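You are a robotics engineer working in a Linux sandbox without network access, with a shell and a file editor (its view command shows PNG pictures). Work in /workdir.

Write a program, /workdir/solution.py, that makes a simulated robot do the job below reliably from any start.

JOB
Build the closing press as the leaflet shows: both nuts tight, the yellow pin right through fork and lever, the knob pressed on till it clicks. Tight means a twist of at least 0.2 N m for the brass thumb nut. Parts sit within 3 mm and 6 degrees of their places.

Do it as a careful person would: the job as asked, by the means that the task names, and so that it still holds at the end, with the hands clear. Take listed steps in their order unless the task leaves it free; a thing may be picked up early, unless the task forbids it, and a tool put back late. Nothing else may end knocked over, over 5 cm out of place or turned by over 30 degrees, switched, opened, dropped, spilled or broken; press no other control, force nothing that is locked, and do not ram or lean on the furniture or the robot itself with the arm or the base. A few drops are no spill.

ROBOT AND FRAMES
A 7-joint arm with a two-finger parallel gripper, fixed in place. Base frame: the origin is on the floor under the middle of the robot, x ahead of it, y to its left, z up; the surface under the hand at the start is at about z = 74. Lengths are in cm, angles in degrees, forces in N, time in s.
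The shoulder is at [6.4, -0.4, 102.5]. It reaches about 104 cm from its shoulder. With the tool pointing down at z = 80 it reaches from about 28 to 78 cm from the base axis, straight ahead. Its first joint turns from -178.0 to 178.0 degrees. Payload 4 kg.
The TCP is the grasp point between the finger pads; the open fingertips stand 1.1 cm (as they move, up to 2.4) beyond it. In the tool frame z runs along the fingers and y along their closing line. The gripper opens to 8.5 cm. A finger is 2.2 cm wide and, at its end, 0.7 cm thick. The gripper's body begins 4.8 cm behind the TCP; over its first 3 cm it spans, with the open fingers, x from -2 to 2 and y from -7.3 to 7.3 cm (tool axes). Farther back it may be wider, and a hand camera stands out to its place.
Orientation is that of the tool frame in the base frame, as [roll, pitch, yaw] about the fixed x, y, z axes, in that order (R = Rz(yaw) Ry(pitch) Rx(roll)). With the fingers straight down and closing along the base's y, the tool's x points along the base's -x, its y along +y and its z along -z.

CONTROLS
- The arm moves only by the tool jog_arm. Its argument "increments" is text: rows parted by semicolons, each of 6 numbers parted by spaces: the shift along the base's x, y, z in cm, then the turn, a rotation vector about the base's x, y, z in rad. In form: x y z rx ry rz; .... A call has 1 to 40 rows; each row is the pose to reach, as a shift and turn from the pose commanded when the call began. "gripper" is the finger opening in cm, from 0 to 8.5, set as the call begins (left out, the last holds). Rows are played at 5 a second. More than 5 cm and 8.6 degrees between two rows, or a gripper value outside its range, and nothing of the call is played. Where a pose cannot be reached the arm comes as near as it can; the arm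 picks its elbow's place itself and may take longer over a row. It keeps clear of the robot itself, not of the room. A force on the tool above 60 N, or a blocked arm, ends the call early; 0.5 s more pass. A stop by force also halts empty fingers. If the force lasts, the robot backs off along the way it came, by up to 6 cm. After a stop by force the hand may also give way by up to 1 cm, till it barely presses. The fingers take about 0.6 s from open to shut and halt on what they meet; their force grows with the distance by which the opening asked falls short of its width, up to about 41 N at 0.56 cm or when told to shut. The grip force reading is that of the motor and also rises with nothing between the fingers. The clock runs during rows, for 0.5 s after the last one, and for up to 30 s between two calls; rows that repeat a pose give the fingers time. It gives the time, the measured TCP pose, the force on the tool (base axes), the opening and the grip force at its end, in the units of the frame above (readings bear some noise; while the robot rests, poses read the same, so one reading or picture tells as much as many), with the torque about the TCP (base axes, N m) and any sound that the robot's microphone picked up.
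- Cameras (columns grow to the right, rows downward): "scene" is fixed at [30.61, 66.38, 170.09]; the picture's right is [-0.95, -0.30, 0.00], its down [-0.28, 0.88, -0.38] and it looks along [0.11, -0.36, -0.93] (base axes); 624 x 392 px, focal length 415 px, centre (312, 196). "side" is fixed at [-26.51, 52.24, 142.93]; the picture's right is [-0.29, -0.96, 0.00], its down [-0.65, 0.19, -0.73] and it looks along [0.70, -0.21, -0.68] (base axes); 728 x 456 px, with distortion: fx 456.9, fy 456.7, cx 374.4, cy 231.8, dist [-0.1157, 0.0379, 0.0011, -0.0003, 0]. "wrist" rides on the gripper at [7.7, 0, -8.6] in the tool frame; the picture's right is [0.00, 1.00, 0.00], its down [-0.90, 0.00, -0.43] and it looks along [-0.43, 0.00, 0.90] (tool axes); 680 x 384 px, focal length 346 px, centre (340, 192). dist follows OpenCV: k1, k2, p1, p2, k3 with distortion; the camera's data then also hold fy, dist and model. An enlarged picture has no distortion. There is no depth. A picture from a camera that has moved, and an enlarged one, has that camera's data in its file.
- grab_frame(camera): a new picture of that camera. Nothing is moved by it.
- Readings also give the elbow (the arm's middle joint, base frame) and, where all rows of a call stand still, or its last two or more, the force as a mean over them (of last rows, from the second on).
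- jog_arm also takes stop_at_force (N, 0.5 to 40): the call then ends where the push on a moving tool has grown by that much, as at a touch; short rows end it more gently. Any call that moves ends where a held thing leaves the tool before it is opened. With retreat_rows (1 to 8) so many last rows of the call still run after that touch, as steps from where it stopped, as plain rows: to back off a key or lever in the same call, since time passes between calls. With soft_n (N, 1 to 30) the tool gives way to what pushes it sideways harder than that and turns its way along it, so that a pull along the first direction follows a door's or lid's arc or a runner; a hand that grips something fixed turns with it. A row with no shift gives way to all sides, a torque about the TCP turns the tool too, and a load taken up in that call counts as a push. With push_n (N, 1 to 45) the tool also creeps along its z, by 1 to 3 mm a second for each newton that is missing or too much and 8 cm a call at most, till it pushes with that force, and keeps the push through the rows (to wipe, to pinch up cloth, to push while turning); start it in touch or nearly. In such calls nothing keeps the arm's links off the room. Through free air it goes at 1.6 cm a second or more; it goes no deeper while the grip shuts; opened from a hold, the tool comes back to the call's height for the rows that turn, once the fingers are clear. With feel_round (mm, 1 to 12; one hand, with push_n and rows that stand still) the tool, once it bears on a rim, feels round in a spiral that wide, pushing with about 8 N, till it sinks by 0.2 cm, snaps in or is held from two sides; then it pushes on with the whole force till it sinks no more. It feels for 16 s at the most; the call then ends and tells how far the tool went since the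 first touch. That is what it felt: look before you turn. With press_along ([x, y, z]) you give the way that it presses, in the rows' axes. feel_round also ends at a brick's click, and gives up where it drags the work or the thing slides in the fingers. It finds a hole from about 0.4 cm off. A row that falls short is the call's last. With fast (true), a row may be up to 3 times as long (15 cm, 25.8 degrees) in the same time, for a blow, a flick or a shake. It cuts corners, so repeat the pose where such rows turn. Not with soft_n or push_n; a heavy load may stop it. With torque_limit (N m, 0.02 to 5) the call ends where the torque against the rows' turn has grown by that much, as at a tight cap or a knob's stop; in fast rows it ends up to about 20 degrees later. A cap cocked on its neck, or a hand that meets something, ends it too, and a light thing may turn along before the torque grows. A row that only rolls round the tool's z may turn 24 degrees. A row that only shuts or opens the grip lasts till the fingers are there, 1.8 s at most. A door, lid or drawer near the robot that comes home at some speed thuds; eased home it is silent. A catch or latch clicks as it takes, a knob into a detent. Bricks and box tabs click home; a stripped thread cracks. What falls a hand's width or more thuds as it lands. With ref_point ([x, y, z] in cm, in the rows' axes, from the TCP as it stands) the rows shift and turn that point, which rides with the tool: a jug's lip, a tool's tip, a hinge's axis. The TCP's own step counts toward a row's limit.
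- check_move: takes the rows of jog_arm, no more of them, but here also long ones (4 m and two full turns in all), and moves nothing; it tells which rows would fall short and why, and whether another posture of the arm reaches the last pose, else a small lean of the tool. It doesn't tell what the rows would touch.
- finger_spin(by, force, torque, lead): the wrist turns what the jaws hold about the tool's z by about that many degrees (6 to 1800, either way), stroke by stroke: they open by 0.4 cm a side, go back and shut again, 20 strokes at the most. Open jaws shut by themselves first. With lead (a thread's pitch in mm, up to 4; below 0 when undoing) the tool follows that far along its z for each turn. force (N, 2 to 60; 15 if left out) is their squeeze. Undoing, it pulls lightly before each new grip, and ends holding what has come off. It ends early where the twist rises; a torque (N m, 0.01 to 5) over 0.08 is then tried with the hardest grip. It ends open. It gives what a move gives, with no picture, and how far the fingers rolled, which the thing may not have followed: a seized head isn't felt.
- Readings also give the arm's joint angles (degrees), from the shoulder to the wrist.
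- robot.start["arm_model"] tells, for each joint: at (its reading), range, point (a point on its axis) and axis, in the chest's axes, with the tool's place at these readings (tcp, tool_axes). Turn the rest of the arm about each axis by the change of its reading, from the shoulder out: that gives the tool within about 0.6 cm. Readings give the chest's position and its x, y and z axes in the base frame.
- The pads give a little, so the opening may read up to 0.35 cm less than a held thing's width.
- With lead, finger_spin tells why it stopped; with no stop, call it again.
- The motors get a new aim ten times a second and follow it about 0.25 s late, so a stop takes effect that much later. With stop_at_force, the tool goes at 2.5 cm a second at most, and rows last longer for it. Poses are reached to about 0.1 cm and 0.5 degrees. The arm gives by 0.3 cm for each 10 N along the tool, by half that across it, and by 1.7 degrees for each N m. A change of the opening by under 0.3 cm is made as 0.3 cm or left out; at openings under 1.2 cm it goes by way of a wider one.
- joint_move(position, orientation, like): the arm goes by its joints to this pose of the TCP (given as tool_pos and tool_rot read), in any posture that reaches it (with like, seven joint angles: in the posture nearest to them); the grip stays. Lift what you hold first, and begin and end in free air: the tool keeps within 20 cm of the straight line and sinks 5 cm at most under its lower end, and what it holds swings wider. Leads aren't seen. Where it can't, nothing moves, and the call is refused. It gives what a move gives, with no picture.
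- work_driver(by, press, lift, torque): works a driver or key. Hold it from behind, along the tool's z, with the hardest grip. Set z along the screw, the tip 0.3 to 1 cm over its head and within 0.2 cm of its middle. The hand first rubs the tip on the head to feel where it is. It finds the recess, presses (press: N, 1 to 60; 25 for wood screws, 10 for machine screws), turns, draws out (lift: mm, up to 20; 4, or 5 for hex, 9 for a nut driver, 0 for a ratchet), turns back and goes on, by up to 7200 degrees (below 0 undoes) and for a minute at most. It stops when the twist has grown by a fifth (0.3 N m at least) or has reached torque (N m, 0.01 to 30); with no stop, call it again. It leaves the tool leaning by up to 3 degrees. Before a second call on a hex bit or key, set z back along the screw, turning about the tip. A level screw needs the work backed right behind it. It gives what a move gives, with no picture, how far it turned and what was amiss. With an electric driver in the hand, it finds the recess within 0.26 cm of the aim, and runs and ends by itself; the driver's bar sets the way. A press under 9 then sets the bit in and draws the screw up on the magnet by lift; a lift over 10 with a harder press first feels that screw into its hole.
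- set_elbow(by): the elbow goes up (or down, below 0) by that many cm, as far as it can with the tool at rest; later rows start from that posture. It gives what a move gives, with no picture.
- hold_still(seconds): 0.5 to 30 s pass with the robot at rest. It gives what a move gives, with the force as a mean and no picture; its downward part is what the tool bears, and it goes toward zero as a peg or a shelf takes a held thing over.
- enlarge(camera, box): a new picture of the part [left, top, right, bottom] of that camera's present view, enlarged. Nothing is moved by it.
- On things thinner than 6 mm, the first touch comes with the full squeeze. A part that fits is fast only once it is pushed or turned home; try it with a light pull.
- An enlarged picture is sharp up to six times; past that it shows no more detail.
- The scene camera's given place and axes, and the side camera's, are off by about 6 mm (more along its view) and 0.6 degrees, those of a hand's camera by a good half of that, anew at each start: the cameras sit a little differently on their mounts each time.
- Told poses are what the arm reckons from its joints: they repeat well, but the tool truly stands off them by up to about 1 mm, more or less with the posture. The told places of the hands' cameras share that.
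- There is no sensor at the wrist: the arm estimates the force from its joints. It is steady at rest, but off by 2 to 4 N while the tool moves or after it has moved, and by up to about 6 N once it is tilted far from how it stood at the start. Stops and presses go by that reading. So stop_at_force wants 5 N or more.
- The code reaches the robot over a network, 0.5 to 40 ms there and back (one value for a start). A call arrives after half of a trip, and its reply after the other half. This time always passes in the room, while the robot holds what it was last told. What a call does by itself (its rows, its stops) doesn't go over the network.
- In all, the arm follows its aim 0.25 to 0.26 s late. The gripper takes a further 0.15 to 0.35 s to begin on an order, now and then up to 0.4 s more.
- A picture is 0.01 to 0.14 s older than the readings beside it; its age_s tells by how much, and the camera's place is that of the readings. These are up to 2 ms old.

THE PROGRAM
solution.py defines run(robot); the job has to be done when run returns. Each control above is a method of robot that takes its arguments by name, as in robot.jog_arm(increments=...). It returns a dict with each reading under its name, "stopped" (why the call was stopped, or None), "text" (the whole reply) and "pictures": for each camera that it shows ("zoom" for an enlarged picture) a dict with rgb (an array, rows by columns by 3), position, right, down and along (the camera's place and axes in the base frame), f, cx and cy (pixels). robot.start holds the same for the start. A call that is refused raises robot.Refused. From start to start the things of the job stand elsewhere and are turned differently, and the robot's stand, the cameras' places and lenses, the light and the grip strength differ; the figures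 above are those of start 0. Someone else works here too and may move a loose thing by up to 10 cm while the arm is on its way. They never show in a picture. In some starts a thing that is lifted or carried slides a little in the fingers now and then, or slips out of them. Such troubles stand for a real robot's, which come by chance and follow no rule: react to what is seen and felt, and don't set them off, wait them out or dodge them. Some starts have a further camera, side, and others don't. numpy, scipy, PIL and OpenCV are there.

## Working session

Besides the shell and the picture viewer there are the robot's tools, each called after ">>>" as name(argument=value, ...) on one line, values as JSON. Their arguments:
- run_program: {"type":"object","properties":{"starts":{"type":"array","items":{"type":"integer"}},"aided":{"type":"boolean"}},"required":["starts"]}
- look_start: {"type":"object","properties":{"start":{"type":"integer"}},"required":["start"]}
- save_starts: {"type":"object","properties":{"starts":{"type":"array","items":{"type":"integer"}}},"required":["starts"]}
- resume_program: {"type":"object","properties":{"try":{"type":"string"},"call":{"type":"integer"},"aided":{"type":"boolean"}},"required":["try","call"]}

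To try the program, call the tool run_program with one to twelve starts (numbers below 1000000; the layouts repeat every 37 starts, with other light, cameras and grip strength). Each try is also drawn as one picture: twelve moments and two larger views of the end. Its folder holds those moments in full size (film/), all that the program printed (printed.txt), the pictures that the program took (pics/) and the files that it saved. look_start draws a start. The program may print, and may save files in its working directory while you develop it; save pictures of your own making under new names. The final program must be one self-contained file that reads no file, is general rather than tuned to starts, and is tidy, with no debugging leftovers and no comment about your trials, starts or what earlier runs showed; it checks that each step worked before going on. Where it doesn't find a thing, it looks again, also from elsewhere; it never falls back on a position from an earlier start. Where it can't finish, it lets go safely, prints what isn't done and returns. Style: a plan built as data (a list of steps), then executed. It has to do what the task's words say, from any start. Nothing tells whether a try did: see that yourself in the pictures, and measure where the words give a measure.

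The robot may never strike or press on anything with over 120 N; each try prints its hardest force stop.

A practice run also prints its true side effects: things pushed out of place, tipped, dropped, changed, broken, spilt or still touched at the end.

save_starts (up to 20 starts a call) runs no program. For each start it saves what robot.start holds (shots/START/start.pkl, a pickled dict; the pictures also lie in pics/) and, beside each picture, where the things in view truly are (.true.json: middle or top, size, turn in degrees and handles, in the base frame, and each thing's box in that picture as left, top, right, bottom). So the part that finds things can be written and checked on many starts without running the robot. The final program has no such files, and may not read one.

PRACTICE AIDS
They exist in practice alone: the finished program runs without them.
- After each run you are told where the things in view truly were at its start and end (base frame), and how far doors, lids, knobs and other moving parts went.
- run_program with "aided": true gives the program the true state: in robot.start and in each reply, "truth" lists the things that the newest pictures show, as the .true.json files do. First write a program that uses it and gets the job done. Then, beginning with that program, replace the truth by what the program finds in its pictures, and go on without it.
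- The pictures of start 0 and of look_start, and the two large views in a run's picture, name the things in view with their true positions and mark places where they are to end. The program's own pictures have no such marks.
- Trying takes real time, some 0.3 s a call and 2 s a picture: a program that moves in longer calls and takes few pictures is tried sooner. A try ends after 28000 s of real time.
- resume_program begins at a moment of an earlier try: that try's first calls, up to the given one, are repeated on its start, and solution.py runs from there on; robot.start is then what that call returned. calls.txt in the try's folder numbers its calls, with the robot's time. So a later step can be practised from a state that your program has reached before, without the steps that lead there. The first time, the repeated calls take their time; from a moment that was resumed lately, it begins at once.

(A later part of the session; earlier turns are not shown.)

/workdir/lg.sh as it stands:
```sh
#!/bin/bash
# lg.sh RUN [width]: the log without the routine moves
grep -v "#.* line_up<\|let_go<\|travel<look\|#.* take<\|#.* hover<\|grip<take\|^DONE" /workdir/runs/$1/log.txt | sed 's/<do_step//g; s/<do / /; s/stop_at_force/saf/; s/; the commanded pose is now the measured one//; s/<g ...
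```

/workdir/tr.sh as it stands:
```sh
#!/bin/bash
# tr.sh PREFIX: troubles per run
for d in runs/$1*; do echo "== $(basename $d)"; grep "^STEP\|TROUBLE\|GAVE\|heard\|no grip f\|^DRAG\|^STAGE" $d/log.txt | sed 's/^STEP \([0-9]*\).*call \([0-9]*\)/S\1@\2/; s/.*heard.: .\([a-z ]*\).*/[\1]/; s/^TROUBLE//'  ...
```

>>> run_program(starts=[1,5,6,9,17,18,8,10,14], aided=true)

```text
start 1: the program ran to its end; ended at 1248 s after 559 calls; force stops 0; side effects: none; picture: runs/032_start1/film.png
truly, at the start (base frame, cm): brass die middle [30.7, 35.8, 75.1], turned 55.0 degrees; ram bar middle [24.1, 53.6, 74.7], turned -45.0 degrees; black punch middle [53.3, 35.7, 75.9], turned 57.0 degrees; blue bridge middle [45.4, 24.0, 76.5], turned 77.0 degrees; push rod middle [36.9, 32.4, 75.9], turned 79.0 degrees; steel lever middle [21.1, 46.1, 75.4], turned -134.0 degrees; yellow pivot pin middle [62.4, 46.4, 74.6], turned -36.0 degrees; return spring middle [53.1, 54.0, 76.2], turned -159.0 degrees; red spacer middle [25.4, 32.8, 75.0], turned 117.0 degrees; return spring middle [16.9, 44.1, 76.2], turned -25.0 degrees; red spacer middle [32.2, 66.8, 75.0], turned -147.0 degrees; black ball knob middle [33.4, 28.6, 75.3], turned -160.0 degrees; brass thumb nut middle [24.2, 62.1, 74.7], turned 136.0 degrees; brass thumb nut middle [32.6, 43.7, 74.7], turned -172.0 degrees; pin rack middle [61.2, 36.4, 75.1], turned -45.0 degrees
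truly, at the end (base frame, cm): brass die middle [46.3, 47.1, 75.9], turned 135.0 degrees; ram bar middle [46.3, 47.0, 80.8], turned -45.0 degrees; black punch middle [46.3, 47.0, 80.6], turned 42.0 degrees; blue bridge middle [47.5, 48.2, 86.1], turned -45.0 degrees; push rod middle [46.3, 47.0, 84.4], turned 79.0 degrees; steel lever middle [45.4, 46.1, 87.7], turned -45.0 degrees; yellow pivot pin middle [49.7, 49.3, 87.4], turned -45.0 degrees; return spring middle [42.4, 50.9, 77.8], turned -141.0 degrees; red spacer middle [42.4, 50.9, 82.5], turned 102.0 degrees; return spring middle [50.2, 43.2, 77.8], turned -61.0 degrees; red spacer middle [50.2, 43.1, 82.5], turned 153.0 degrees; black ball knob middle [41.4, 42.2, 89.0], turned -162.0 degrees; brass thumb nut middle [50.2, 43.2, 85.7], turned 7.0 degrees; brass thumb nut middle [42.4, 50.9, 85.7], turned 120.0 degrees; pin rack middle [61.2, 36.4, 75.1], turned -45.0 degrees
real 679 cpu 53 pics 158

start 5: the program ran to its end; ended at 1426 s after 666 calls; force stops 0; side effects: none; picture: runs/032_start5/film.png
truly, at the start (base frame, cm): brass die middle [75.3, -20.0, 75.1], turned -61.0 degrees; ram bar middle [62.6, -14.8, 74.7], turned -143.0 degrees; black punch middle [51.7, -24.4, 75.9], turned -145.0 degrees; blue bridge middle [35.3, -33.3, 76.5], turned 97.0 degrees; push rod middle [65.6, -41.8, 75.9], turned -14.0 degrees; steel lever middle [50.7, -16.0, 75.4], turned 107.0 degrees; yellow pivot pin middle [46.8, -59.9, 74.6], turned -174.0 degrees; return spring middle [65.8, -3.0, 76.2], turned -103.0 degrees; red spacer middle [51.5, -45.0, 75.0], turned -176.0 degrees; return spring middle [67.3, -33.1, 76.2], turned -146.0 degrees; red spacer middle [70.7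, -38.3, 75.0], turned -102.0 degrees; black ball knob middle [54.4, -28.7, 75.3], turned -24.0 degrees; brass thumb nut middle [69.0, -27.0, 74.7], turned 156.0 degrees; brass thumb nut middle [59.4, -42.8, 74.7], turned -102.0 degrees
truly, at the end (base frame, cm): brass die middle [57.7, -35.7, 75.9], turned -135.0 degrees; ram bar middle [57.6, -35.7, 80.8], turned -135.0 degrees; black punch middle [57.6, -35.7, 80.6], turned -162.0 degrees; blue bridge middle [58.9, -36.9, 86.1], turned -135.0 degrees; push rod middle [57.6, -35.7, 84.4], turned 47.0 degrees; steel lever middle [56.8, -34.8, 87.7], turned -135.0 degrees; yellow pivot pin middle [60.0, -39.0, 87.4], turned -135.0 degrees; return spring middle [61.5, -31.9, 77.8], turned -146.0 degrees; red spacer middle [53.8, -39.6, 82.5], turned 50.0 degrees; return spring middle [53.7, -39.6, 77.8], turned -154.0 degrees; red spacer middle [61.6, -31.8, 82.5], turned -102.0 degrees; black ball knob middle [52.8, -30.8, 88.9], turned 5.0 degrees; brass thumb nut middle [61.5, -31.8, 85.7], turned 103.0 degrees; brass thumb nut middle [53.7, -39.6, 85.7], turned -71.0 degrees; pin rack middle [47.0, -50.5, 75.1], turned -135.0 degrees
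real 742 cpu 78 pics 212

start 6: the program ran to its end; ended at 1655 s after 786 calls; force stops 0; side effects: none; picture: runs/032_start6/film.png
truly, at the start (base frame, cm): brass die middle [49.9, 36.4, 75.1], turned 65.0 degrees; ram bar middle [21.2, 49.1, 74.7], turned -73.0 degrees; black punch middle [68.0, 33.0, 75.9], turned 17.0 degrees; blue bridge middle [47.1, 26.7, 76.5], turned 136.0 degrees; push rod middle [38.7, 39.2, 75.9], turned -120.0 degrees; steel lever middle [33.5, 41.6, 75.4], turned 138.0 degrees; yellow pivot pin middle [62.9, 41.0, 74.6], turned 77.0 degrees; return spring middle [50.8, 54.5, 76.2], turned -141.0 degrees; red spacer middle [36.7, 65.1, 75.0], turned -59.0 degrees; return spring middle [51.4, 49.7, 76.2], turned -29.0 degrees; red spacer middle [28.8, 64.8, 75.0], turned 108.0 degrees; black ball knob middle [37.0, 24.6, 75.3], turned -41.0 degrees; brass thumb nut middle [25.4, 58.7, 74.7], turned 35.0 degrees; brass thumb nut middle [36.4, 51.9, 74.7], turned -34.0 degrees; pin rack middle [65.7, 34.7, 75.1], turned -38.0 degrees
truly, at the end (base frame, cm): brass die middle [46.3, 47.1, 75.9], turned 135.0 degrees; ram bar middle [46.3, 47.0, 80.8], turned -45.0 degrees; black punch middle [46.4, 47.1, 80.6], turned 33.0 degrees; blue bridge middle [47.5, 48.3, 86.1], turned -45.0 degrees; push rod middle [46.3, 47.1, 84.4], turned -119.0 degrees; steel lever middle [45.5, 46.1, 87.7], turned -43.0 degrees; yellow pivot pin middle [49.6, 49.4, 87.4], turned -45.0 degrees; return spring middle [42.3, 50.9, 77.8], turned -124.0 degrees; red spacer middle [42.4, 50.9, 82.5], turned -74.0 degrees; return spring middle [50.2, 43.2, 77.8], turned -14.0 degrees; red spacer middle [50.1, 43.2, 82.5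], turned -176.0 degrees; black ball knob middle [41.7, 42.0, 89.0], turned -37.0 degrees; brass thumb nut middle [42.4, 50.9, 85.7], turned -31.0 degrees; brass thumb nut middle [50.2, 43.2, 85.7], turned 111.0 degrees; pin rack middle [65.7, 34.7, 75.1], turned -38.0 degrees
Stopped: the knob does not go into its place. Not done: knob onto the lever
real 852 cpu 86 pics 249

start 9: the program ran to its end; ended at 1503 s after 637 calls; force stops 0; side effects: none; picture: runs/032_start9/film.png
truly, at the start (base frame, cm): brass die middle [32.6, 19.8, 75.1], turned 94.0 degrees; ram bar middle [29.6, 56.5, 74.7], turned -39.0 degrees; black punch middle [33.7, 34.8, 75.9], turned -78.0 degrees; blue bridge middle [41.7, 24.1, 76.5], turned 131.0 degrees; push rod middle [46.3, 54.1, 75.9], turned 161.0 degrees; steel lever middle [21.5, 39.7, 75.4], turned 67.0 degrees; yellow pivot pin middle [67.7, 35.4, 74.6], turned 59.0 degrees; return spring middle [21.3, 57.6, 76.2], turned -81.0 degrees; red spacer middle [54.1, 41.3, 75.0], turned -102.0 degrees; return spring middle [43.4, 34.9, 76.2], turned 177.0 degrees; red spacer middle [48.0, 50.2, 75.0], turned -35.0 degrees; black ball knob middle [30.8, 30.9, 75.3], turned -25.0 degrees; brass thumb nut middle [33.2, 44.1, 74.7], turned 64.0 degrees; brass thumb nut middle [29.7, 47.6, 74.7], turned 109.0 degrees; pin rack middle [57.6, 32.9, 75.1], turned -45.0 degrees
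truly, at the end (base frame, cm): brass die middle [42.8, 43.5, 75.9], turned -45.0 degrees; ram bar middle [42.8, 43.5, 80.8], turned -45.0 degrees; black punch middle [42.7, 43.5, 80.6], turned -78.0 degrees; blue bridge middle [43.9, 44.8, 86.1], turned -45.0 degrees; push rod middle [42.7, 43.5, 84.4], turned 176.0 degrees; steel lever middle [41.8, 42.6, 87.7], turned -45.0 degrees; yellow pivot pin middle [46.0, 45.8, 87.4], turned -46.0 degrees; return spring middle [38.9, 47.3, 77.8], turned -97.0 degrees; red spacer middle [38.8, 47.4, 82.5], turned -101.0 degrees; return spring middle [46.7, 39.6, 77.8], turned -158.0 degrees; red spacer middle [46.6, 39.6, 82.5], turned -96.0 degrees; black ball knob middle [37.9, 38.7, 88.9], turned 18.0 degrees; brass thumb nut middle [46.7, 39.6, 85.7], turned 20.0 degrees; brass thumb nut middle [38.9, 47.4, 85.7], turned 2.0 degrees; pin rack middle [57.6, 32.9, 75.1], turned -45.0 degrees; leaflet middle [55.5, 67.2, 87.3], turned -52.0 degrees
real 846 cpu 61 pics 158

start 17: the program ran to its end; ended at 1683 s after 743 calls; force stops 0; side effects: none; picture: runs/032_start17/film.png
truly, at the start (base frame, cm): brass die middle [49.0, 44.6, 75.1], turned 70.0 degrees; ram bar middle [31.4, 37.9, 74.7], turned 135.0 degrees; black punch middle [52.1, 23.9, 75.9], turned -154.0 degrees; blue bridge middle [34.3, 20.8, 76.5], turned 47.0 degrees; push rod middle [46.1, 18.0, 75.9], turned 112.0 degrees; steel lever middle [14.3, 38.0, 75.4], turned 55.0 degrees; yellow pivot pin middle [40.2, 35.5, 75.5], turned -27.0 degrees; return spring middle [29.6, 63.8, 76.2], turned -128.0 degrees; red spacer middle [35.2, 58.2, 75.0], turned -43.0 degrees; return spring middle [43.5, 46.4, 76.2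], turned -24.0 degrees; red spacer middle [22.3, 60.9, 75.0], turned -53.0 degrees; black ball knob middle [24.4, 36.3, 75.3], turned 149.0 degrees; brass thumb nut middle [22.1, 50.1, 74.7], turned -94.0 degrees; brass thumb nut middle [30.7, 54.3, 74.7], turned -44.0 degrees; grey outlet spout middle [10.4, 66.7, 78.3], turned -45.0 degrees; red catch cup middle [2.5, 59.0, 76.4], turned -45.0 degrees
truly, at the end (base frame, cm): brass die middle [35.7, 43.5, 75.9], turned 135.0 degrees; ram bar middle [35.7, 43.5, 80.8], turned 135.0 degrees; black punch middle [35.7, 43.5, 80.6], turned -143.0 degrees; blue bridge middle [36.9, 44.7, 86.1], turned -45.0 degrees; push rod middle [35.7, 43.5, 84.4], turned 114.0 degrees; steel lever middle [34.8, 42.7, 87.7], turned -46.0 degrees; yellow pivot pin middle [39.1, 45.7, 87.4], turned -45.0 degrees; return spring middle [31.8, 47.4, 77.8], turned -141.0 degrees; red spacer middle [39.6, 39.5, 82.5], turned -60.0 degrees; return spring middle [39.6, 39.6, 77.8], turned -33.0 degrees; red spacer middle [31.9, 47.4, 82.5], turned -69.0 degrees; black ball knob middle [30.8, 38.8, 88.9], turned 97.0 degrees; brass thumb nut middle [31.8, 47.4, 85.7], turned -175.0 degrees; brass thumb nut middle [39.6, 39.6, 85.7], turned 10.0 degrees; pin rack middle [50.6, 32.9, 75.1], turned -45.0 degrees; leaflet middle [54.4, 62.1, 87.3], turned -46.0 degrees
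Stopped: the knob does not go into its place. Not done: knob onto the lever
real 878 cpu 74 pics 230

start 18: the program ran to its end; ended at 1437 s after 615 calls; force stops 0; side effects: none; picture: runs/032_start18/film.png
truly, at the start (base frame, cm): brass die middle [32.2, 61.1, 75.1], turned 112.0 degrees; ram bar middle [6.9, 55.2, 74.7], turned -40.0 degrees; black punch middle [40.2, 42.4, 75.9], turned 131.0 degrees; blue bridge middle [27.6, 23.0, 76.5], turned 99.0 degrees; push rod middle [35.8, 36.1, 75.9], turned 144.0 degrees; steel lever middle [5.4, 48.8, 75.4], turned -143.0 degrees; yellow pivot pin middle [51.9, 41.9, 74.9], turned 9.0 degrees; return spring middle [5.9, 40.5, 76.2], turned 130.0 degrees; red spacer middle [29.7, 81.0, 75.0], turned 17.0 degrees; return spring middle [25.2, 44.9, 76.2], turned -24.0 degrees; red spacer middle [0.0, 47.3, 75.0], turned -69.0 degrees; black ball knob middle [13.2, 35.6, 75.3], turned 168.0 degrees; brass thumb nut middle [12.0, 63.4, 74.7], turned -46.0 degrees; brass thumb nut middle [19.4, 48.7, 74.7], turned -15.0 degrees; pin rack middle [47.2, 37.2, 75.1], turned -29.0 degrees
truly, at the end (base frame, cm): brass die middle [28.6, 50.6, 75.9], turned 135.0 degrees; ram bar middle [28.6, 50.6, 80.8], turned -45.0 degrees; black punch middle [28.6, 50.6, 80.6], turned 117.0 degrees; blue bridge middle [29.8, 51.8, 86.1], turned -45.0 degrees; push rod middle [28.6, 50.6, 84.4], turned 144.0 degrees; steel lever middle [27.7, 49.7, 87.7], turned -45.0 degrees; yellow pivot pin middle [32.0, 52.9, 87.4], turned -45.0 degrees; return spring middle [24.7, 54.5, 77.8], turned 109.0 degrees; red spacer middle [32.5, 46.7, 82.5], turned 31.0 degrees; return spring middle [32.5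, 46.6, 77.8], turned -55.0 degrees; red spacer middle [24.7, 54.4, 82.5], turned -85.0 degrees; black ball knob middle [23.7, 45.8, 88.9], turned 139.0 degrees; brass thumb nut middle [24.7, 54.5, 85.7], turned -104.0 degrees; brass thumb nut middle [32.5, 46.7, 85.7], turned -174.0 degrees; pin rack middle [47.2, 37.2, 75.1], turned -29.0 degrees; leaflet middle [52.4, 66.1, 87.3], turned -47.0 degrees
real 781 cpu 118 pics 197

start 8: the program ran to its end; ended at 2346 s after 1043 calls; force stops 0; side effects: none; picture: runs/032_start8/film.png
truly, at the start (base frame, cm): brass die middle [33.4, 75.4, 75.1], turned -21.0 degrees; ram bar middle [23.3, 58.7, 74.7], turned 52.0 degrees; black punch middle [51.2, 28.8, 75.9], turned -176.0 degrees; blue bridge middle [37.3, 28.7, 76.5], turned -50.0 degrees; push rod middle [60.3, 39.2, 75.9], turned 135.0 degrees; steel lever middle [17.9, 46.5, 75.4], turned -130.0 degrees; yellow pivot pin middle [49.2, 57.4, 74.6], turned -16.0 degrees; return spring middle [32.6, 42.8, 76.2], turned -83.0 degrees; red spacer middle [30.4, 67.6, 75.0], turned -168.0 degrees; return spring middle [45.8, 61.0, 76.2], turned 113.0 degrees; red spacer middle [40.2, 63.0, 75.0], turned -53.0 degrees; black ball knob middle [43.3, 38.3, 75.3], turned -70.0 degrees; brass thumb nut middle [9.8, 60.2, 74.7], turned 20.0 degrees; brass thumb nut middle [22.1, 67.4, 74.7], turned 12.0 degrees; pin rack middle [54.1, 43.5, 75.1], turned -45.0 degrees
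truly, at the end (base frame, cm): brass die middle [39.2, 54.1, 75.9], turned 135.0 degrees; ram bar middle [39.2, 54.1, 80.8], turned 135.0 degrees; black punch middle [39.2, 54.0, 80.6], turned -167.0 degrees; blue bridge middle [40.5, 55.3, 86.1], turned -45.0 degrees; push rod middle [39.3, 54.1, 84.4], turned 148.0 degrees; steel lever middle [38.3, 53.2, 87.7], turned -45.0 degrees; yellow pivot pin middle [42.6, 56.3, 87.4], turned -45.0 degrees; return spring middle [35.3, 58.0, 77.8], turned -92.0 degrees; red spacer middle [35.3, 57.9, 82.5], turned 176.0 degrees; return spring middle [43.2, 50.2, 77.8], turned 120.0 degrees; red spacer middle [43.1, 50.1, 82.5], turned -83.0 degrees; black ball knob middle [34.4, 49.3, 89.0], turned -67.0 degrees; brass thumb nut middle [43.1, 50.2, 85.7], turned -51.0 degrees; brass thumb nut middle [35.4, 58.0, 85.7], turned -49.0 degrees; pin rack middle [54.1, 43.5, 75.1], turned -45.0 degrees
real 1248 cpu 79 pics 217

start 10: the program ran to its end; ended at 2296 s after 1073 calls; force stops 0; side effects: none; picture: runs/032_start10/film.png
truly, at the start (base frame, cm): brass die middle [26.0, 46.3, 75.1], turned -111.0 degrees; ram bar middle [11.5, 46.6, 74.7], turned -9.0 degrees; black punch middle [31.0, 52.5, 75.9], turned 112.0 degrees; blue bridge middle [40.3, 17.8, 76.5], turned -143.0 degrees; push rod middle [37.9, 25.7, 75.9], turned -154.0 degrees; steel lever middle [28.7, 32.8, 75.4], turned 37.0 degrees; yellow pivot pin middle [53.9, 38.5, 74.6], turned -14.0 degrees; return spring middle [29.8, 63.5, 76.2], turned 85.0 degrees; red spacer middle [26.1, 58.2, 75.0], turned -131.0 degrees; return spring middle [34.1, 33.6, 76.2], turned -65.0 degrees; red spacer middle [40.8, 73.7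, 75.0], turned 156.0 degrees; black ball knob middle [23.2, 31.2, 75.3], turned -100.0 degrees; brass thumb nut middle [36.0, 53.7, 74.7], turned 48.0 degrees; brass thumb nut middle [50.1, 48.1, 74.7], turned -125.0 degrees; grey outlet spout middle [17.4, 66.7, 78.3], turned -45.0 degrees; red catch cup middle [9.5, 59.0, 76.4], turned -45.0 degrees
truly, at the end (base frame, cm): brass die middle [42.7, 43.5, 75.9], turned -45.0 degrees; ram bar middle [42.7, 43.5, 80.8], turned 135.0 degrees; black punch middle [42.7, 43.5, 80.6], turned 99.0 degrees; blue bridge middle [44.0, 44.7, 86.1], turned -45.0 degrees; push rod middle [42.7, 43.5, 84.4], turned -153.0 degrees; steel lever middle [41.8, 42.6, 87.7], turned -45.0 degrees; yellow pivot pin middle [46.1, 45.8, 87.4], turned -45.0 degrees; return spring middle [46.6, 39.6, 77.8], turned 68.0 degrees; red spacer middle [38.9, 47.4, 82.5], turned -162.0 degrees; return spring middle [38.9, 47.4, 77.8], turned -53.0 degrees; red spacer middle [46.6, 39.6, 82.5], turned 155.0 degrees; black ball knob middle [37.9, 38.7, 88.9], turned -114.0 degrees; brass thumb nut middle [38.9, 47.4, 85.7], turned 89.0 degrees; brass thumb nut middle [46.7, 39.6, 85.7], turned -125.0 degrees; pin rack middle [57.6, 32.9, 75.1], turned -45.0 degrees; leaflet middle [63.0, 56.0, 87.3], turned -43.0 degrees
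real 1245 cpu 61 pics 186

start 14: the program ran to its end; ended at 617 s after 420 calls; force stops 0; side effects: none; picture: runs/032_start14/film.png
truly, at the start (base frame, cm): brass die middle [58.0, 31.7, 75.1], turned -131.0 degrees; ram bar middle [35.0, 69.7, 74.7], turned 125.0 degrees; black punch middle [55.7, 51.7, 75.9], turned 30.0 degrees; blue bridge middle [42.8, 26.6, 76.5], turned -87.0 degrees; push rod middle [31.0, 46.9, 75.9], turned 159.0 degrees; steel lever middle [27.1, 44.5, 75.4], turned 43.0 degrees; yellow pivot pin middle [52.4, 42.2, 74.6], turned -140.0 degrees; return spring middle [30.5, 51.6, 76.2], turned 93.0 degrees; red spacer middle [19.8, 44.5, 75.0], turned 100.0 degrees; return spring middle [12.9, 48.6, 76.2], turned 99.0 degrees; red spacer middle [31.8, 58.2, 75.0], turned -55.0 degrees; black ball knob middle [32.9, 32.7, 75.3], turned 72.0 degrees; brass thumb nut middle [23.4, 60.8, 74.7], turned 156.0 degrees; brass thumb nut middle [49.0, 53.9, 74.7], turned -155.0 degrees; pin rack middle [57.6, 40.0, 75.1], turned -45.0 degrees
truly, at the end (base frame, cm): brass die middle [42.7, 50.6, 75.9], turned -45.0 degrees; ram bar middle [42.7, 50.6, 80.8], turned 135.0 degrees; black punch middle [42.7, 50.5, 80.6], turned 77.0 degrees; blue bridge middle [43.7, 27.0, 75.4], turned -79.0 degrees; push rod middle [31.0, 46.9, 75.9], turned 159.0 degrees; steel lever middle [27.1, 44.5, 75.4], turned 43.0 degrees; yellow pivot pin middle [52.4, 42.2, 74.6], turned -140.0 degrees; return spring middle [46.6, 46.7, 77.8], turned 67.0 degrees; red spacer middle [38.8, 54.4, 82.5], turned 70.0 degrees; return spring middle [38.9, 54.4, 77.8], turned 78.0 degrees; red spacer middle [46.6, 46.7, 82.5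], turned -131.0 degrees; black ball knob middle [32.9, 32.7, 75.3], turned 72.0 degrees; brass thumb nut middle [23.4, 60.8, 74.7], turned 156.0 degrees; brass thumb nut middle [15.0, 57.2, 74.7], turned -105.0 degrees; grey outlet spout middle [17.4, 73.8, 78.3], turned -45.0 degrees; red catch cup middle [9.5, 66.1, 76.4], turned -45.0 degrees
Stopped: the bridge does not go into its place. Not done: bridge onto the posts, left thumb nut, right thumb nut, push rod into the bridge, lever into the fork, pin through fork and lever, knob onto the lever
real 391 cpu 52 pics 124
```

```bash
cd /workdir; ./tr.sh 032 900
```

```text
== 032_start1
 S13@523; [snap];

== 032_start10
 STAGE thumb nut [-25. -9.5 0. ]; S3@167; the ram bar is no longer where it was; S8@314; the nut does not come tight; S9@606; the nut does not come tight; S13@1037; [snap];

== 032_start14
 STAGE thumb nut [-24.25 -15. 0. ]; S3@168; [thud]; the part slipped out of the fingers; S7@299; the part slipped out of the fingers; the arm did not get through (out of reach) x11; GAVE UP the bridge does not go into its place; the arm did not get through (out of reach);

== 032_start17
 DRAG ram bar [-0. -2. 0.]; DRAG pin [ 1.5 -2.6 0. ]; S3@165; the part slipped out of the fingers; S13@521; [snap]; the knob has not clicked x6; GAVE UP the knob does not go into its place;

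== 032_start18
 S2@96; STAGE spring [ 4.5 -13.75 0. ]; S13@576; [snap];

== 032_start5
 STAGE thumb nut [ 1.25 -15. 0. ]; STAGE push rod [-21.5 -20. 0. ]; STAGE knob [22.75 -8.5 0. ]; S13@628; [snap];

== 032_start6
 S0@42; STAGE die [-29.5 -20.25 0. ]; S11@500; no grip fetch lever; STAGE lever [-18.75 -12. 0. ]; S13@606; [snap]; GAVE UP the knob does not go into its place;

== 032_start8
 STAGE pin [ -5. -12.25 0. ]; S0@86; STAGE die [ 21.75 -10. 0. ]; S3@217; the part slipped out of the fingers; S8@397; the nut does not come tight; S10@892; the part slipped out of the fingers; S13@1005; [snap];

== 032_start9
 S13@600; [snap];
```

```bash
cd /workdir; for s in 14 17 8; do echo "== $s"; grep -B5 "TROUBLE the part slipped" runs/032_start$s/log.txt | sed 's/; the commanded pose is now the measured one//' | cut -c1-200; done; ./lg.sh 032_start14 220 | sed -n '/^STEP 7/,$p' | sed -n '8,40p'
```

```text
== 14
  #179 t321  grip<take<fetch<do {'gripper': 0.0} p[35.24, 69.28, 76.57] F[-0.5, 1.0, 1.2] w3.0 q3=-18 q7=63  
  #180 t322  take<fetch<do  p[35.27, 69.27, 78.12] F[-0.6, -0.2, -2.1] w3.0 q3=-18 q7=63  
 fit44 check_hold ram bar score 0.79 n296 d[ 0.08 -0.02 -0.  ] r[ 0.   0.2 -0. ] inhand err [ 0.06  0.05 -0.09] at [0.01 0.03 1.89] tilt 0
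 fit45 check_hold ram bar score 0.95 n284 d[ 0.09 -0.04 -0.22] r[-0.1  0.1 -0. ] inhand err [0.04 0.08 0.12] at [0.01 0.03 1.89] tilt 0
  #182 t325  travel<line_up<insert<do  p[40.32, 55.69, 96.74] F[-1.0, 1.6, 0.3] w0.0 q3=-21 q7=74 stopped in row 8: the held thing left the tool {'heard': 'thud'}
TROUBLE the part slipped out of the fingers
--
  #310 t536  grip<take<fetch<do {'gripper': 0.0} p[44.91, 26.66, 78.56] F[0.7, -2.1, 0.6] w2.89 q3=10 q7=-22  
  #311 t537  take<fetch<do  p[44.78, 26.65, 79.96] F[0.6, -0.3, -3.4] w2.89 q3=11 q7=-22  
 fit106 check_hold bridge score 0.88 n218 d[-0.01 -0.02 -0.  ] r[-0.2 -0.2  0. ] inhand err [0.07 0.   0.04] at [-2.09  0.04  2.05] tilt 0
 fit107 check_hold bridge score 0.87 n218 d[-0.01 -0.02 -0.01] r[-0.2 -0.2  0. ] inhand err [0.06 0.   0.05] at [-2.09  0.04  2.05] tilt 0
  #313 t539  travel<line_up<insert<do  p[46.43, 34.78, 96.79] F[0.6, -0.7, -0.7] w0.0 q3=8 q7=-20 stopped in row 7: the held thing left the tool 
TROUBLE the part slipped out of the fingers
== 17
 fit48 hover ram bar score 0.92 n381 d[-0.06  0.    0.  ] r[0.  0.  0.1] truth-fit [ 0.05 -0.02 -0.18] tilt 0 yaw 135.0
  #176 t343  hover<take<fetch  p[31.42, 36.15, 79.69] F[-0.2, 2.6, -0.8] w3.95 q3=-15 q7=67  
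  #177 t345  take<fetch<do {'stop_at_force': 7} p[31.49, 36.17, 76.7] F[-2.7, 4.4, 0.1] w3.95 q3=-14 q7=66  
  #178 t347  grip<take<fetch<do {'gripper': 0.0} p[31.49, 36.17, 76.71] F[-1.6, 4.3, -0.5] w3.0 q3=-14 q7=66  
  #179 t348  take<fetch<do  p[31.46, 36.13, 78.21] F[-1.4, 1.6, -1.8] w0.0 q3=-14 q7=66 stopped in row 2: the held thing left the tool 
TROUBLE the part slipped out of the fingers
== 8
 fit50 hover ram bar score 0.83 n382 d[-0.05 -0.06  0.  ] r[ 0.  0. -0.] truth-fit [0.05 0.12 0.02] tilt 0 yaw 52.0
  #227 t407  hover<take<fetch  p[23.26, 58.57, 79.51] F[0.2, -0.9, 0.7] w4.05 q3=25 q7=-7  
  #228 t409  take<fetch<do {'stop_at_force': 7} p[23.22, 58.55, 76.56] F[1.3, -2.2, 1.8] w4.05 q3=24 q7=-6  
  #229 t410  grip<take<fetch<do {'gripper': 0.0} p[23.21, 58.55, 76.56] F[0.5, -2.2, 1.9] w2.99 q3=24 q7=-7  
  #230 t412  take<fetch<do  p[23.2, 58.56, 78.07] F[-0.2, -1.1, -0.6] w0.0 q3=24 q7=-7 stopped in row 2: the held thing left the tool 
TROUBLE the part slipped out of the fingers
--
  #904 t2117  grip<take<fetch<do {'gripper': 0.0} p[60.14, 39.12, 79.03] F[-0.4, -2.4, 0.1] w1.19 q3=9 q7=-2  
  #905 t2118  take<fetch<do  p[60.17, 39.14, 80.54] F[1.1, -1.7, -0.4] w1.12 q3=9 q7=-2  
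 fit156 check_hold push rod score 0.46 n251 d[ 0.04  0.   -0.  ] r[-0.1  0.1 -0. ] inhand err [ 0.09 -0.01  1.5 ] at [ 0.13 -0.    4.64] tilt 0
 fit157 check_hold push rod score 0.47 n251 d[0.04 0.   0.01] r[-0.1  0.9  0. ] inhand err [ 0.07 -0.01  1.5 ] at [ 0.13 -0.    4.64] tilt 0
  #907 t2119  travel<line_up<insert<do  p[60.13, 39.1, 80.88] F[0.3, -2.7, -1.5] w0.0 q3=9 q7=-2 stopped in row 1: the held thing left the tool 
TROUBLE the part slipped out of the fingers
 #313 t539 travel<line_up<insert p[46.43, 34.78, 96.79] F[0.6, -0.7, -0.7] w0.0 q3=8 q7=-20 stopped in row 7: the held thing left the tool 
TROUBLE the part slipped out of the fingers
TROUBLE the arm did not get through (out of reach)
TROUBLE the arm did not get through (out of reach)
TROUBLE the arm did not get through (out of reach)
TROUBLE the arm did not get through (out of reach)
TROUBLE the arm did not get through (out of reach)
TROUBLE the arm did not get through (out of reach)
TROUBLE the arm did not get through (out of reach)
TROUBLE the arm did not get through (out of reach)
TROUBLE the arm did not get through (out of reach)
TROUBLE the arm did not get through (out of reach)
TROUBLE the arm did not get through (out of reach)
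GAVE UP the bridge does not go into its place
TROUBLE the arm did not get through (out of reach)
```

```bash
cd /workdir && sed -n '313,326p' runs/032_start14/calls.txt | cut -c1-260; grep -A8 "#313" runs/032_start14/log.txt | cut -c1-200; ./lg.sh 032_start6 200 | sed -n '/^STEP 13/,$p' | grep -v "come_to\|inspect base" | head -32
```

```text
313 538.9 s jog_arm
314 540.6 s jog_arm
315 541.7 s jog_arm
316 544.4 s jog_arm
317 545.2 s set_elbow
318 545.2 s enlarge
319 546.0 s jog_arm
320 546.8 s set_elbow
321 547.5 s jog_arm
322 548.4 s set_elbow
323 549.1 s jog_arm
324 549.9 s jog_arm
325 550.6 s jog_arm
326 551.6 s set_elbow
  #313 t539  travel<line_up<insert<do  p[46.43, 34.78, 96.79] F[0.6, -0.7, -0.7] w0.0 q3=8 q7=-20 stopped in row 7: the held thing left the tool; the commanded pose is now the measured one 
TROUBLE the part slipped out of the fingers
  #314 t541  grip<let_go<recover<do {'gripper': 3.89} p[46.43, 34.77, 96.79] F[0.5, -0.6, -0.5] w3.88 q3=8 q7=-20  
  #315 t542  let_go<recover<do  p[46.41, 34.71, 99.32] F[-0.3, 0.2, -1.9] w3.88 q3=8 q7=-20  
TROUBLE the arm did not get through (out of reach)
  #324 t550  let_go<recover<do  p[32.68, 50.44, 97.96] F[-0.2, 1.5, 0.9] w8.51 q3=50 q7=-94  {'out of reach, approached as far as the arm can': "row 1 (row 1: the arm would meet the robot's body; shor
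TROUBLE the arm did not get through (out of reach)
  #333 t556  let_go<recover<do  p[32.04, 50.84, 97.89] F[0.9, 0.5, -0.1] w8.51 q3=45 q7=-103  {'out of reach, approached as far as the arm can': "row 1 (row 1: the arm would meet the robot's body; sho
TROUBLE the arm did not get through (out of reach)
STEP 13 knob onto the lever call 606
 fit182 measure knob score 0.90 n141 d[-0.01 -0. -0.14] r[0. 0. 0.] truth-fit [-0. 0.03 0.13] tilt 0 yaw -41.0
 fit183 measure knob score 0.87 n138 d[-0.03 -0.01 -0.27] r[0. 0. 0.] truth-fit [0.02 0.04 0.27] tilt 0 yaw -41.0
 grip fetch knob cost 16 pick [ 7. -0. -0.] place [-5. -0. 0.] r 39.559 18663 cpu 0.059
 fit184 hover knob score 0.98 n197 d[-0.09 -0.06 0. ] r[0. 0. 0.] truth-fit [0.08 0.09 0.13] tilt 0 yaw -41.0
 fit185 check_hold knob score 0.67 n219 d[-0.03 -0.02 -0. ] r[0. 0. 0.] inhand err [ 0.12 0.02 -0.16] at [ 0.09 -0. 1.37] tilt 0
 fit186 check_hold knob score 0.97 n221 d[ 0.06 -0.01 -0.16] r[0. 0. 0.] inhand err [0.04 0.01 0. ] at [ 0.09 -0. 1.37] tilt 0
 fit187 check_hold knob score 0.96 n218 d[ 0.02 -0. 0.01] r[ 0. -0. -0.] inhand err [ 0.09 0.04 -0. ] at [0.16 0.03 1.38] tilt 0
 fit188 check_hold knob score 0.95 n219 d[ 0.03 -0. -0. ] r[ 0. -0. -0.] inhand err [0.07 0.04 0.02] at [0.16 0.03 1.38] tilt 0
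 fit189 sight_host lever score 0.00 n0 d[-0. -0. -0.] r[0. 0. 0.] truth-fit [ 0.02 -0.05 -0.16] tilt 0 yaw -45.0
 #625 t1376 advance<work_in<insert {'saf': 7} p[41.39, 42.16, 90.89] F[-2.0, -0.3, -0.4] w2.77 q3=8 q7=-0 
left 0.345
 fit190 inspect lever score 0.00 n0 d[-0. -0. -0.] r[0. 0. 0.] truth-fit [ 0.02 -0.05 -0.16] tilt 0 yaw -45.0
 fit191 inspect lever score 0.00 n0 d[-0. -0. -0.] r[0. 0. 0.] truth-fit [ 0.02 -0.05 -0.16] tilt 0 yaw -45.0
 fit192 inspect knob score 0.80 n119 d[-0.02 0.01 -0.1 ] r[ 0. 0. -0.] truth-fit [0.06 0. 0.03] tilt 0 yaw -39.0
 fit193 sight_host lever score 0.00 n0 d[-0. -0. -0.] r[0. 0. 0.] truth-fit [ 0.02 -0.05 -0.16] tilt 0 yaw -45.0
 #635 t1399 advance<press_on {'saf': 22} p[41.41, 42.18, 92.44] F[-3.5, -0.7, 2.6] w0.0 q3=-37 q7=67 stopped in row 28: touch {'heard': 'snap'}
 #636 t1401 advance<press_on {'saf': 40} p[41.45, 42.19, 93.9] F[-1.1, 1.0, -0.7] w0.0 q3=-37 q7=67 
 fit194 inspect lever score 0.00 n0 d[-0. -0. -0.] r[0. 0. 0.] truth-fit [ 0.02 -0.05 -0.16] tilt 1 yaw -45.0
 fit195 inspect lever score 0.00 n0 d[-0. -0. -0.] r[0. 0. 0.] truth-fit [ 0.02 -0.05 -0.16] tilt 1 yaw -45.0
 fit196 inspect knob score 0.78 n119 d[-0.06 0.04 -0.29] r[ 0. 0. -0.] truth-fit [ 0.01 -0. 0.03] tilt 1 yaw -39.0
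verdict (array([ 0.07, 0.01, -0.29]), np.float64(7.702828170839532e-17))
 fit197 inspect lever score 0.00 n0 d[-0. -0. -0.] r[0. 0. 0.] truth-fit [ 0.02 -0.05 -0.16] tilt 1 yaw -45.0
 fit198 inspect lever score 0.00 n0 d[-0. -0. -0.] r[0. 0. 0.] truth-fit [ 0.02 -0.05 -0.16] tilt 1 yaw -45.0
 fit199 inspect knob score 0.80 n117 d[-0.05 0.05 -0.29] r[ 0. 0. -0.] truth-fit [0.01 0.01 0.02] tilt 1 yaw -39.0
 fit200 sight_host lever score 0.00 n0 d[-0. -0. -0.] r[0. 0. 0.] truth-fit [ 0.02 -0.05 -0.16] tilt 1 yaw -45.0
 #649 t1424 advance<press_on {'saf': 22} p[41.38, 42.19, 92.45] F[-0.7, -0.5, 3.0] w0.0 q3=-6 q7=82 stopped in row 28: touch 
 #650 t1425 advance<press_on {'saf': 40} p[41.49, 42.2, 93.85] F[-0.8, 0.7, 0.7] w0.0 q3=-6 q7=82 
 fit201 inspect lever score 0.00 n0 d[-0. -0. -0.] r[0. 0. 0.] truth-fit [ 0.02 -0.05 -0.16] tilt 1 yaw -44.0
 fit202 inspect lever score 0.00 n0 d[-0. -0. -0.] r[0. 0. 0.] truth-fit [ 0.02 -0.05 -0.16] tilt 1 yaw -44.0
 fit203 inspect knob score 0.77 n119 d[-0.03 0.12 -0.26] r[ 0. 0. -0.] truth-fit [-0.03 -0.03 0.09] tilt 1 yaw -38.0
verdict (array([ 0.11, -0.06, -0.26]), np.float64(7.702828170839532e-17))
```

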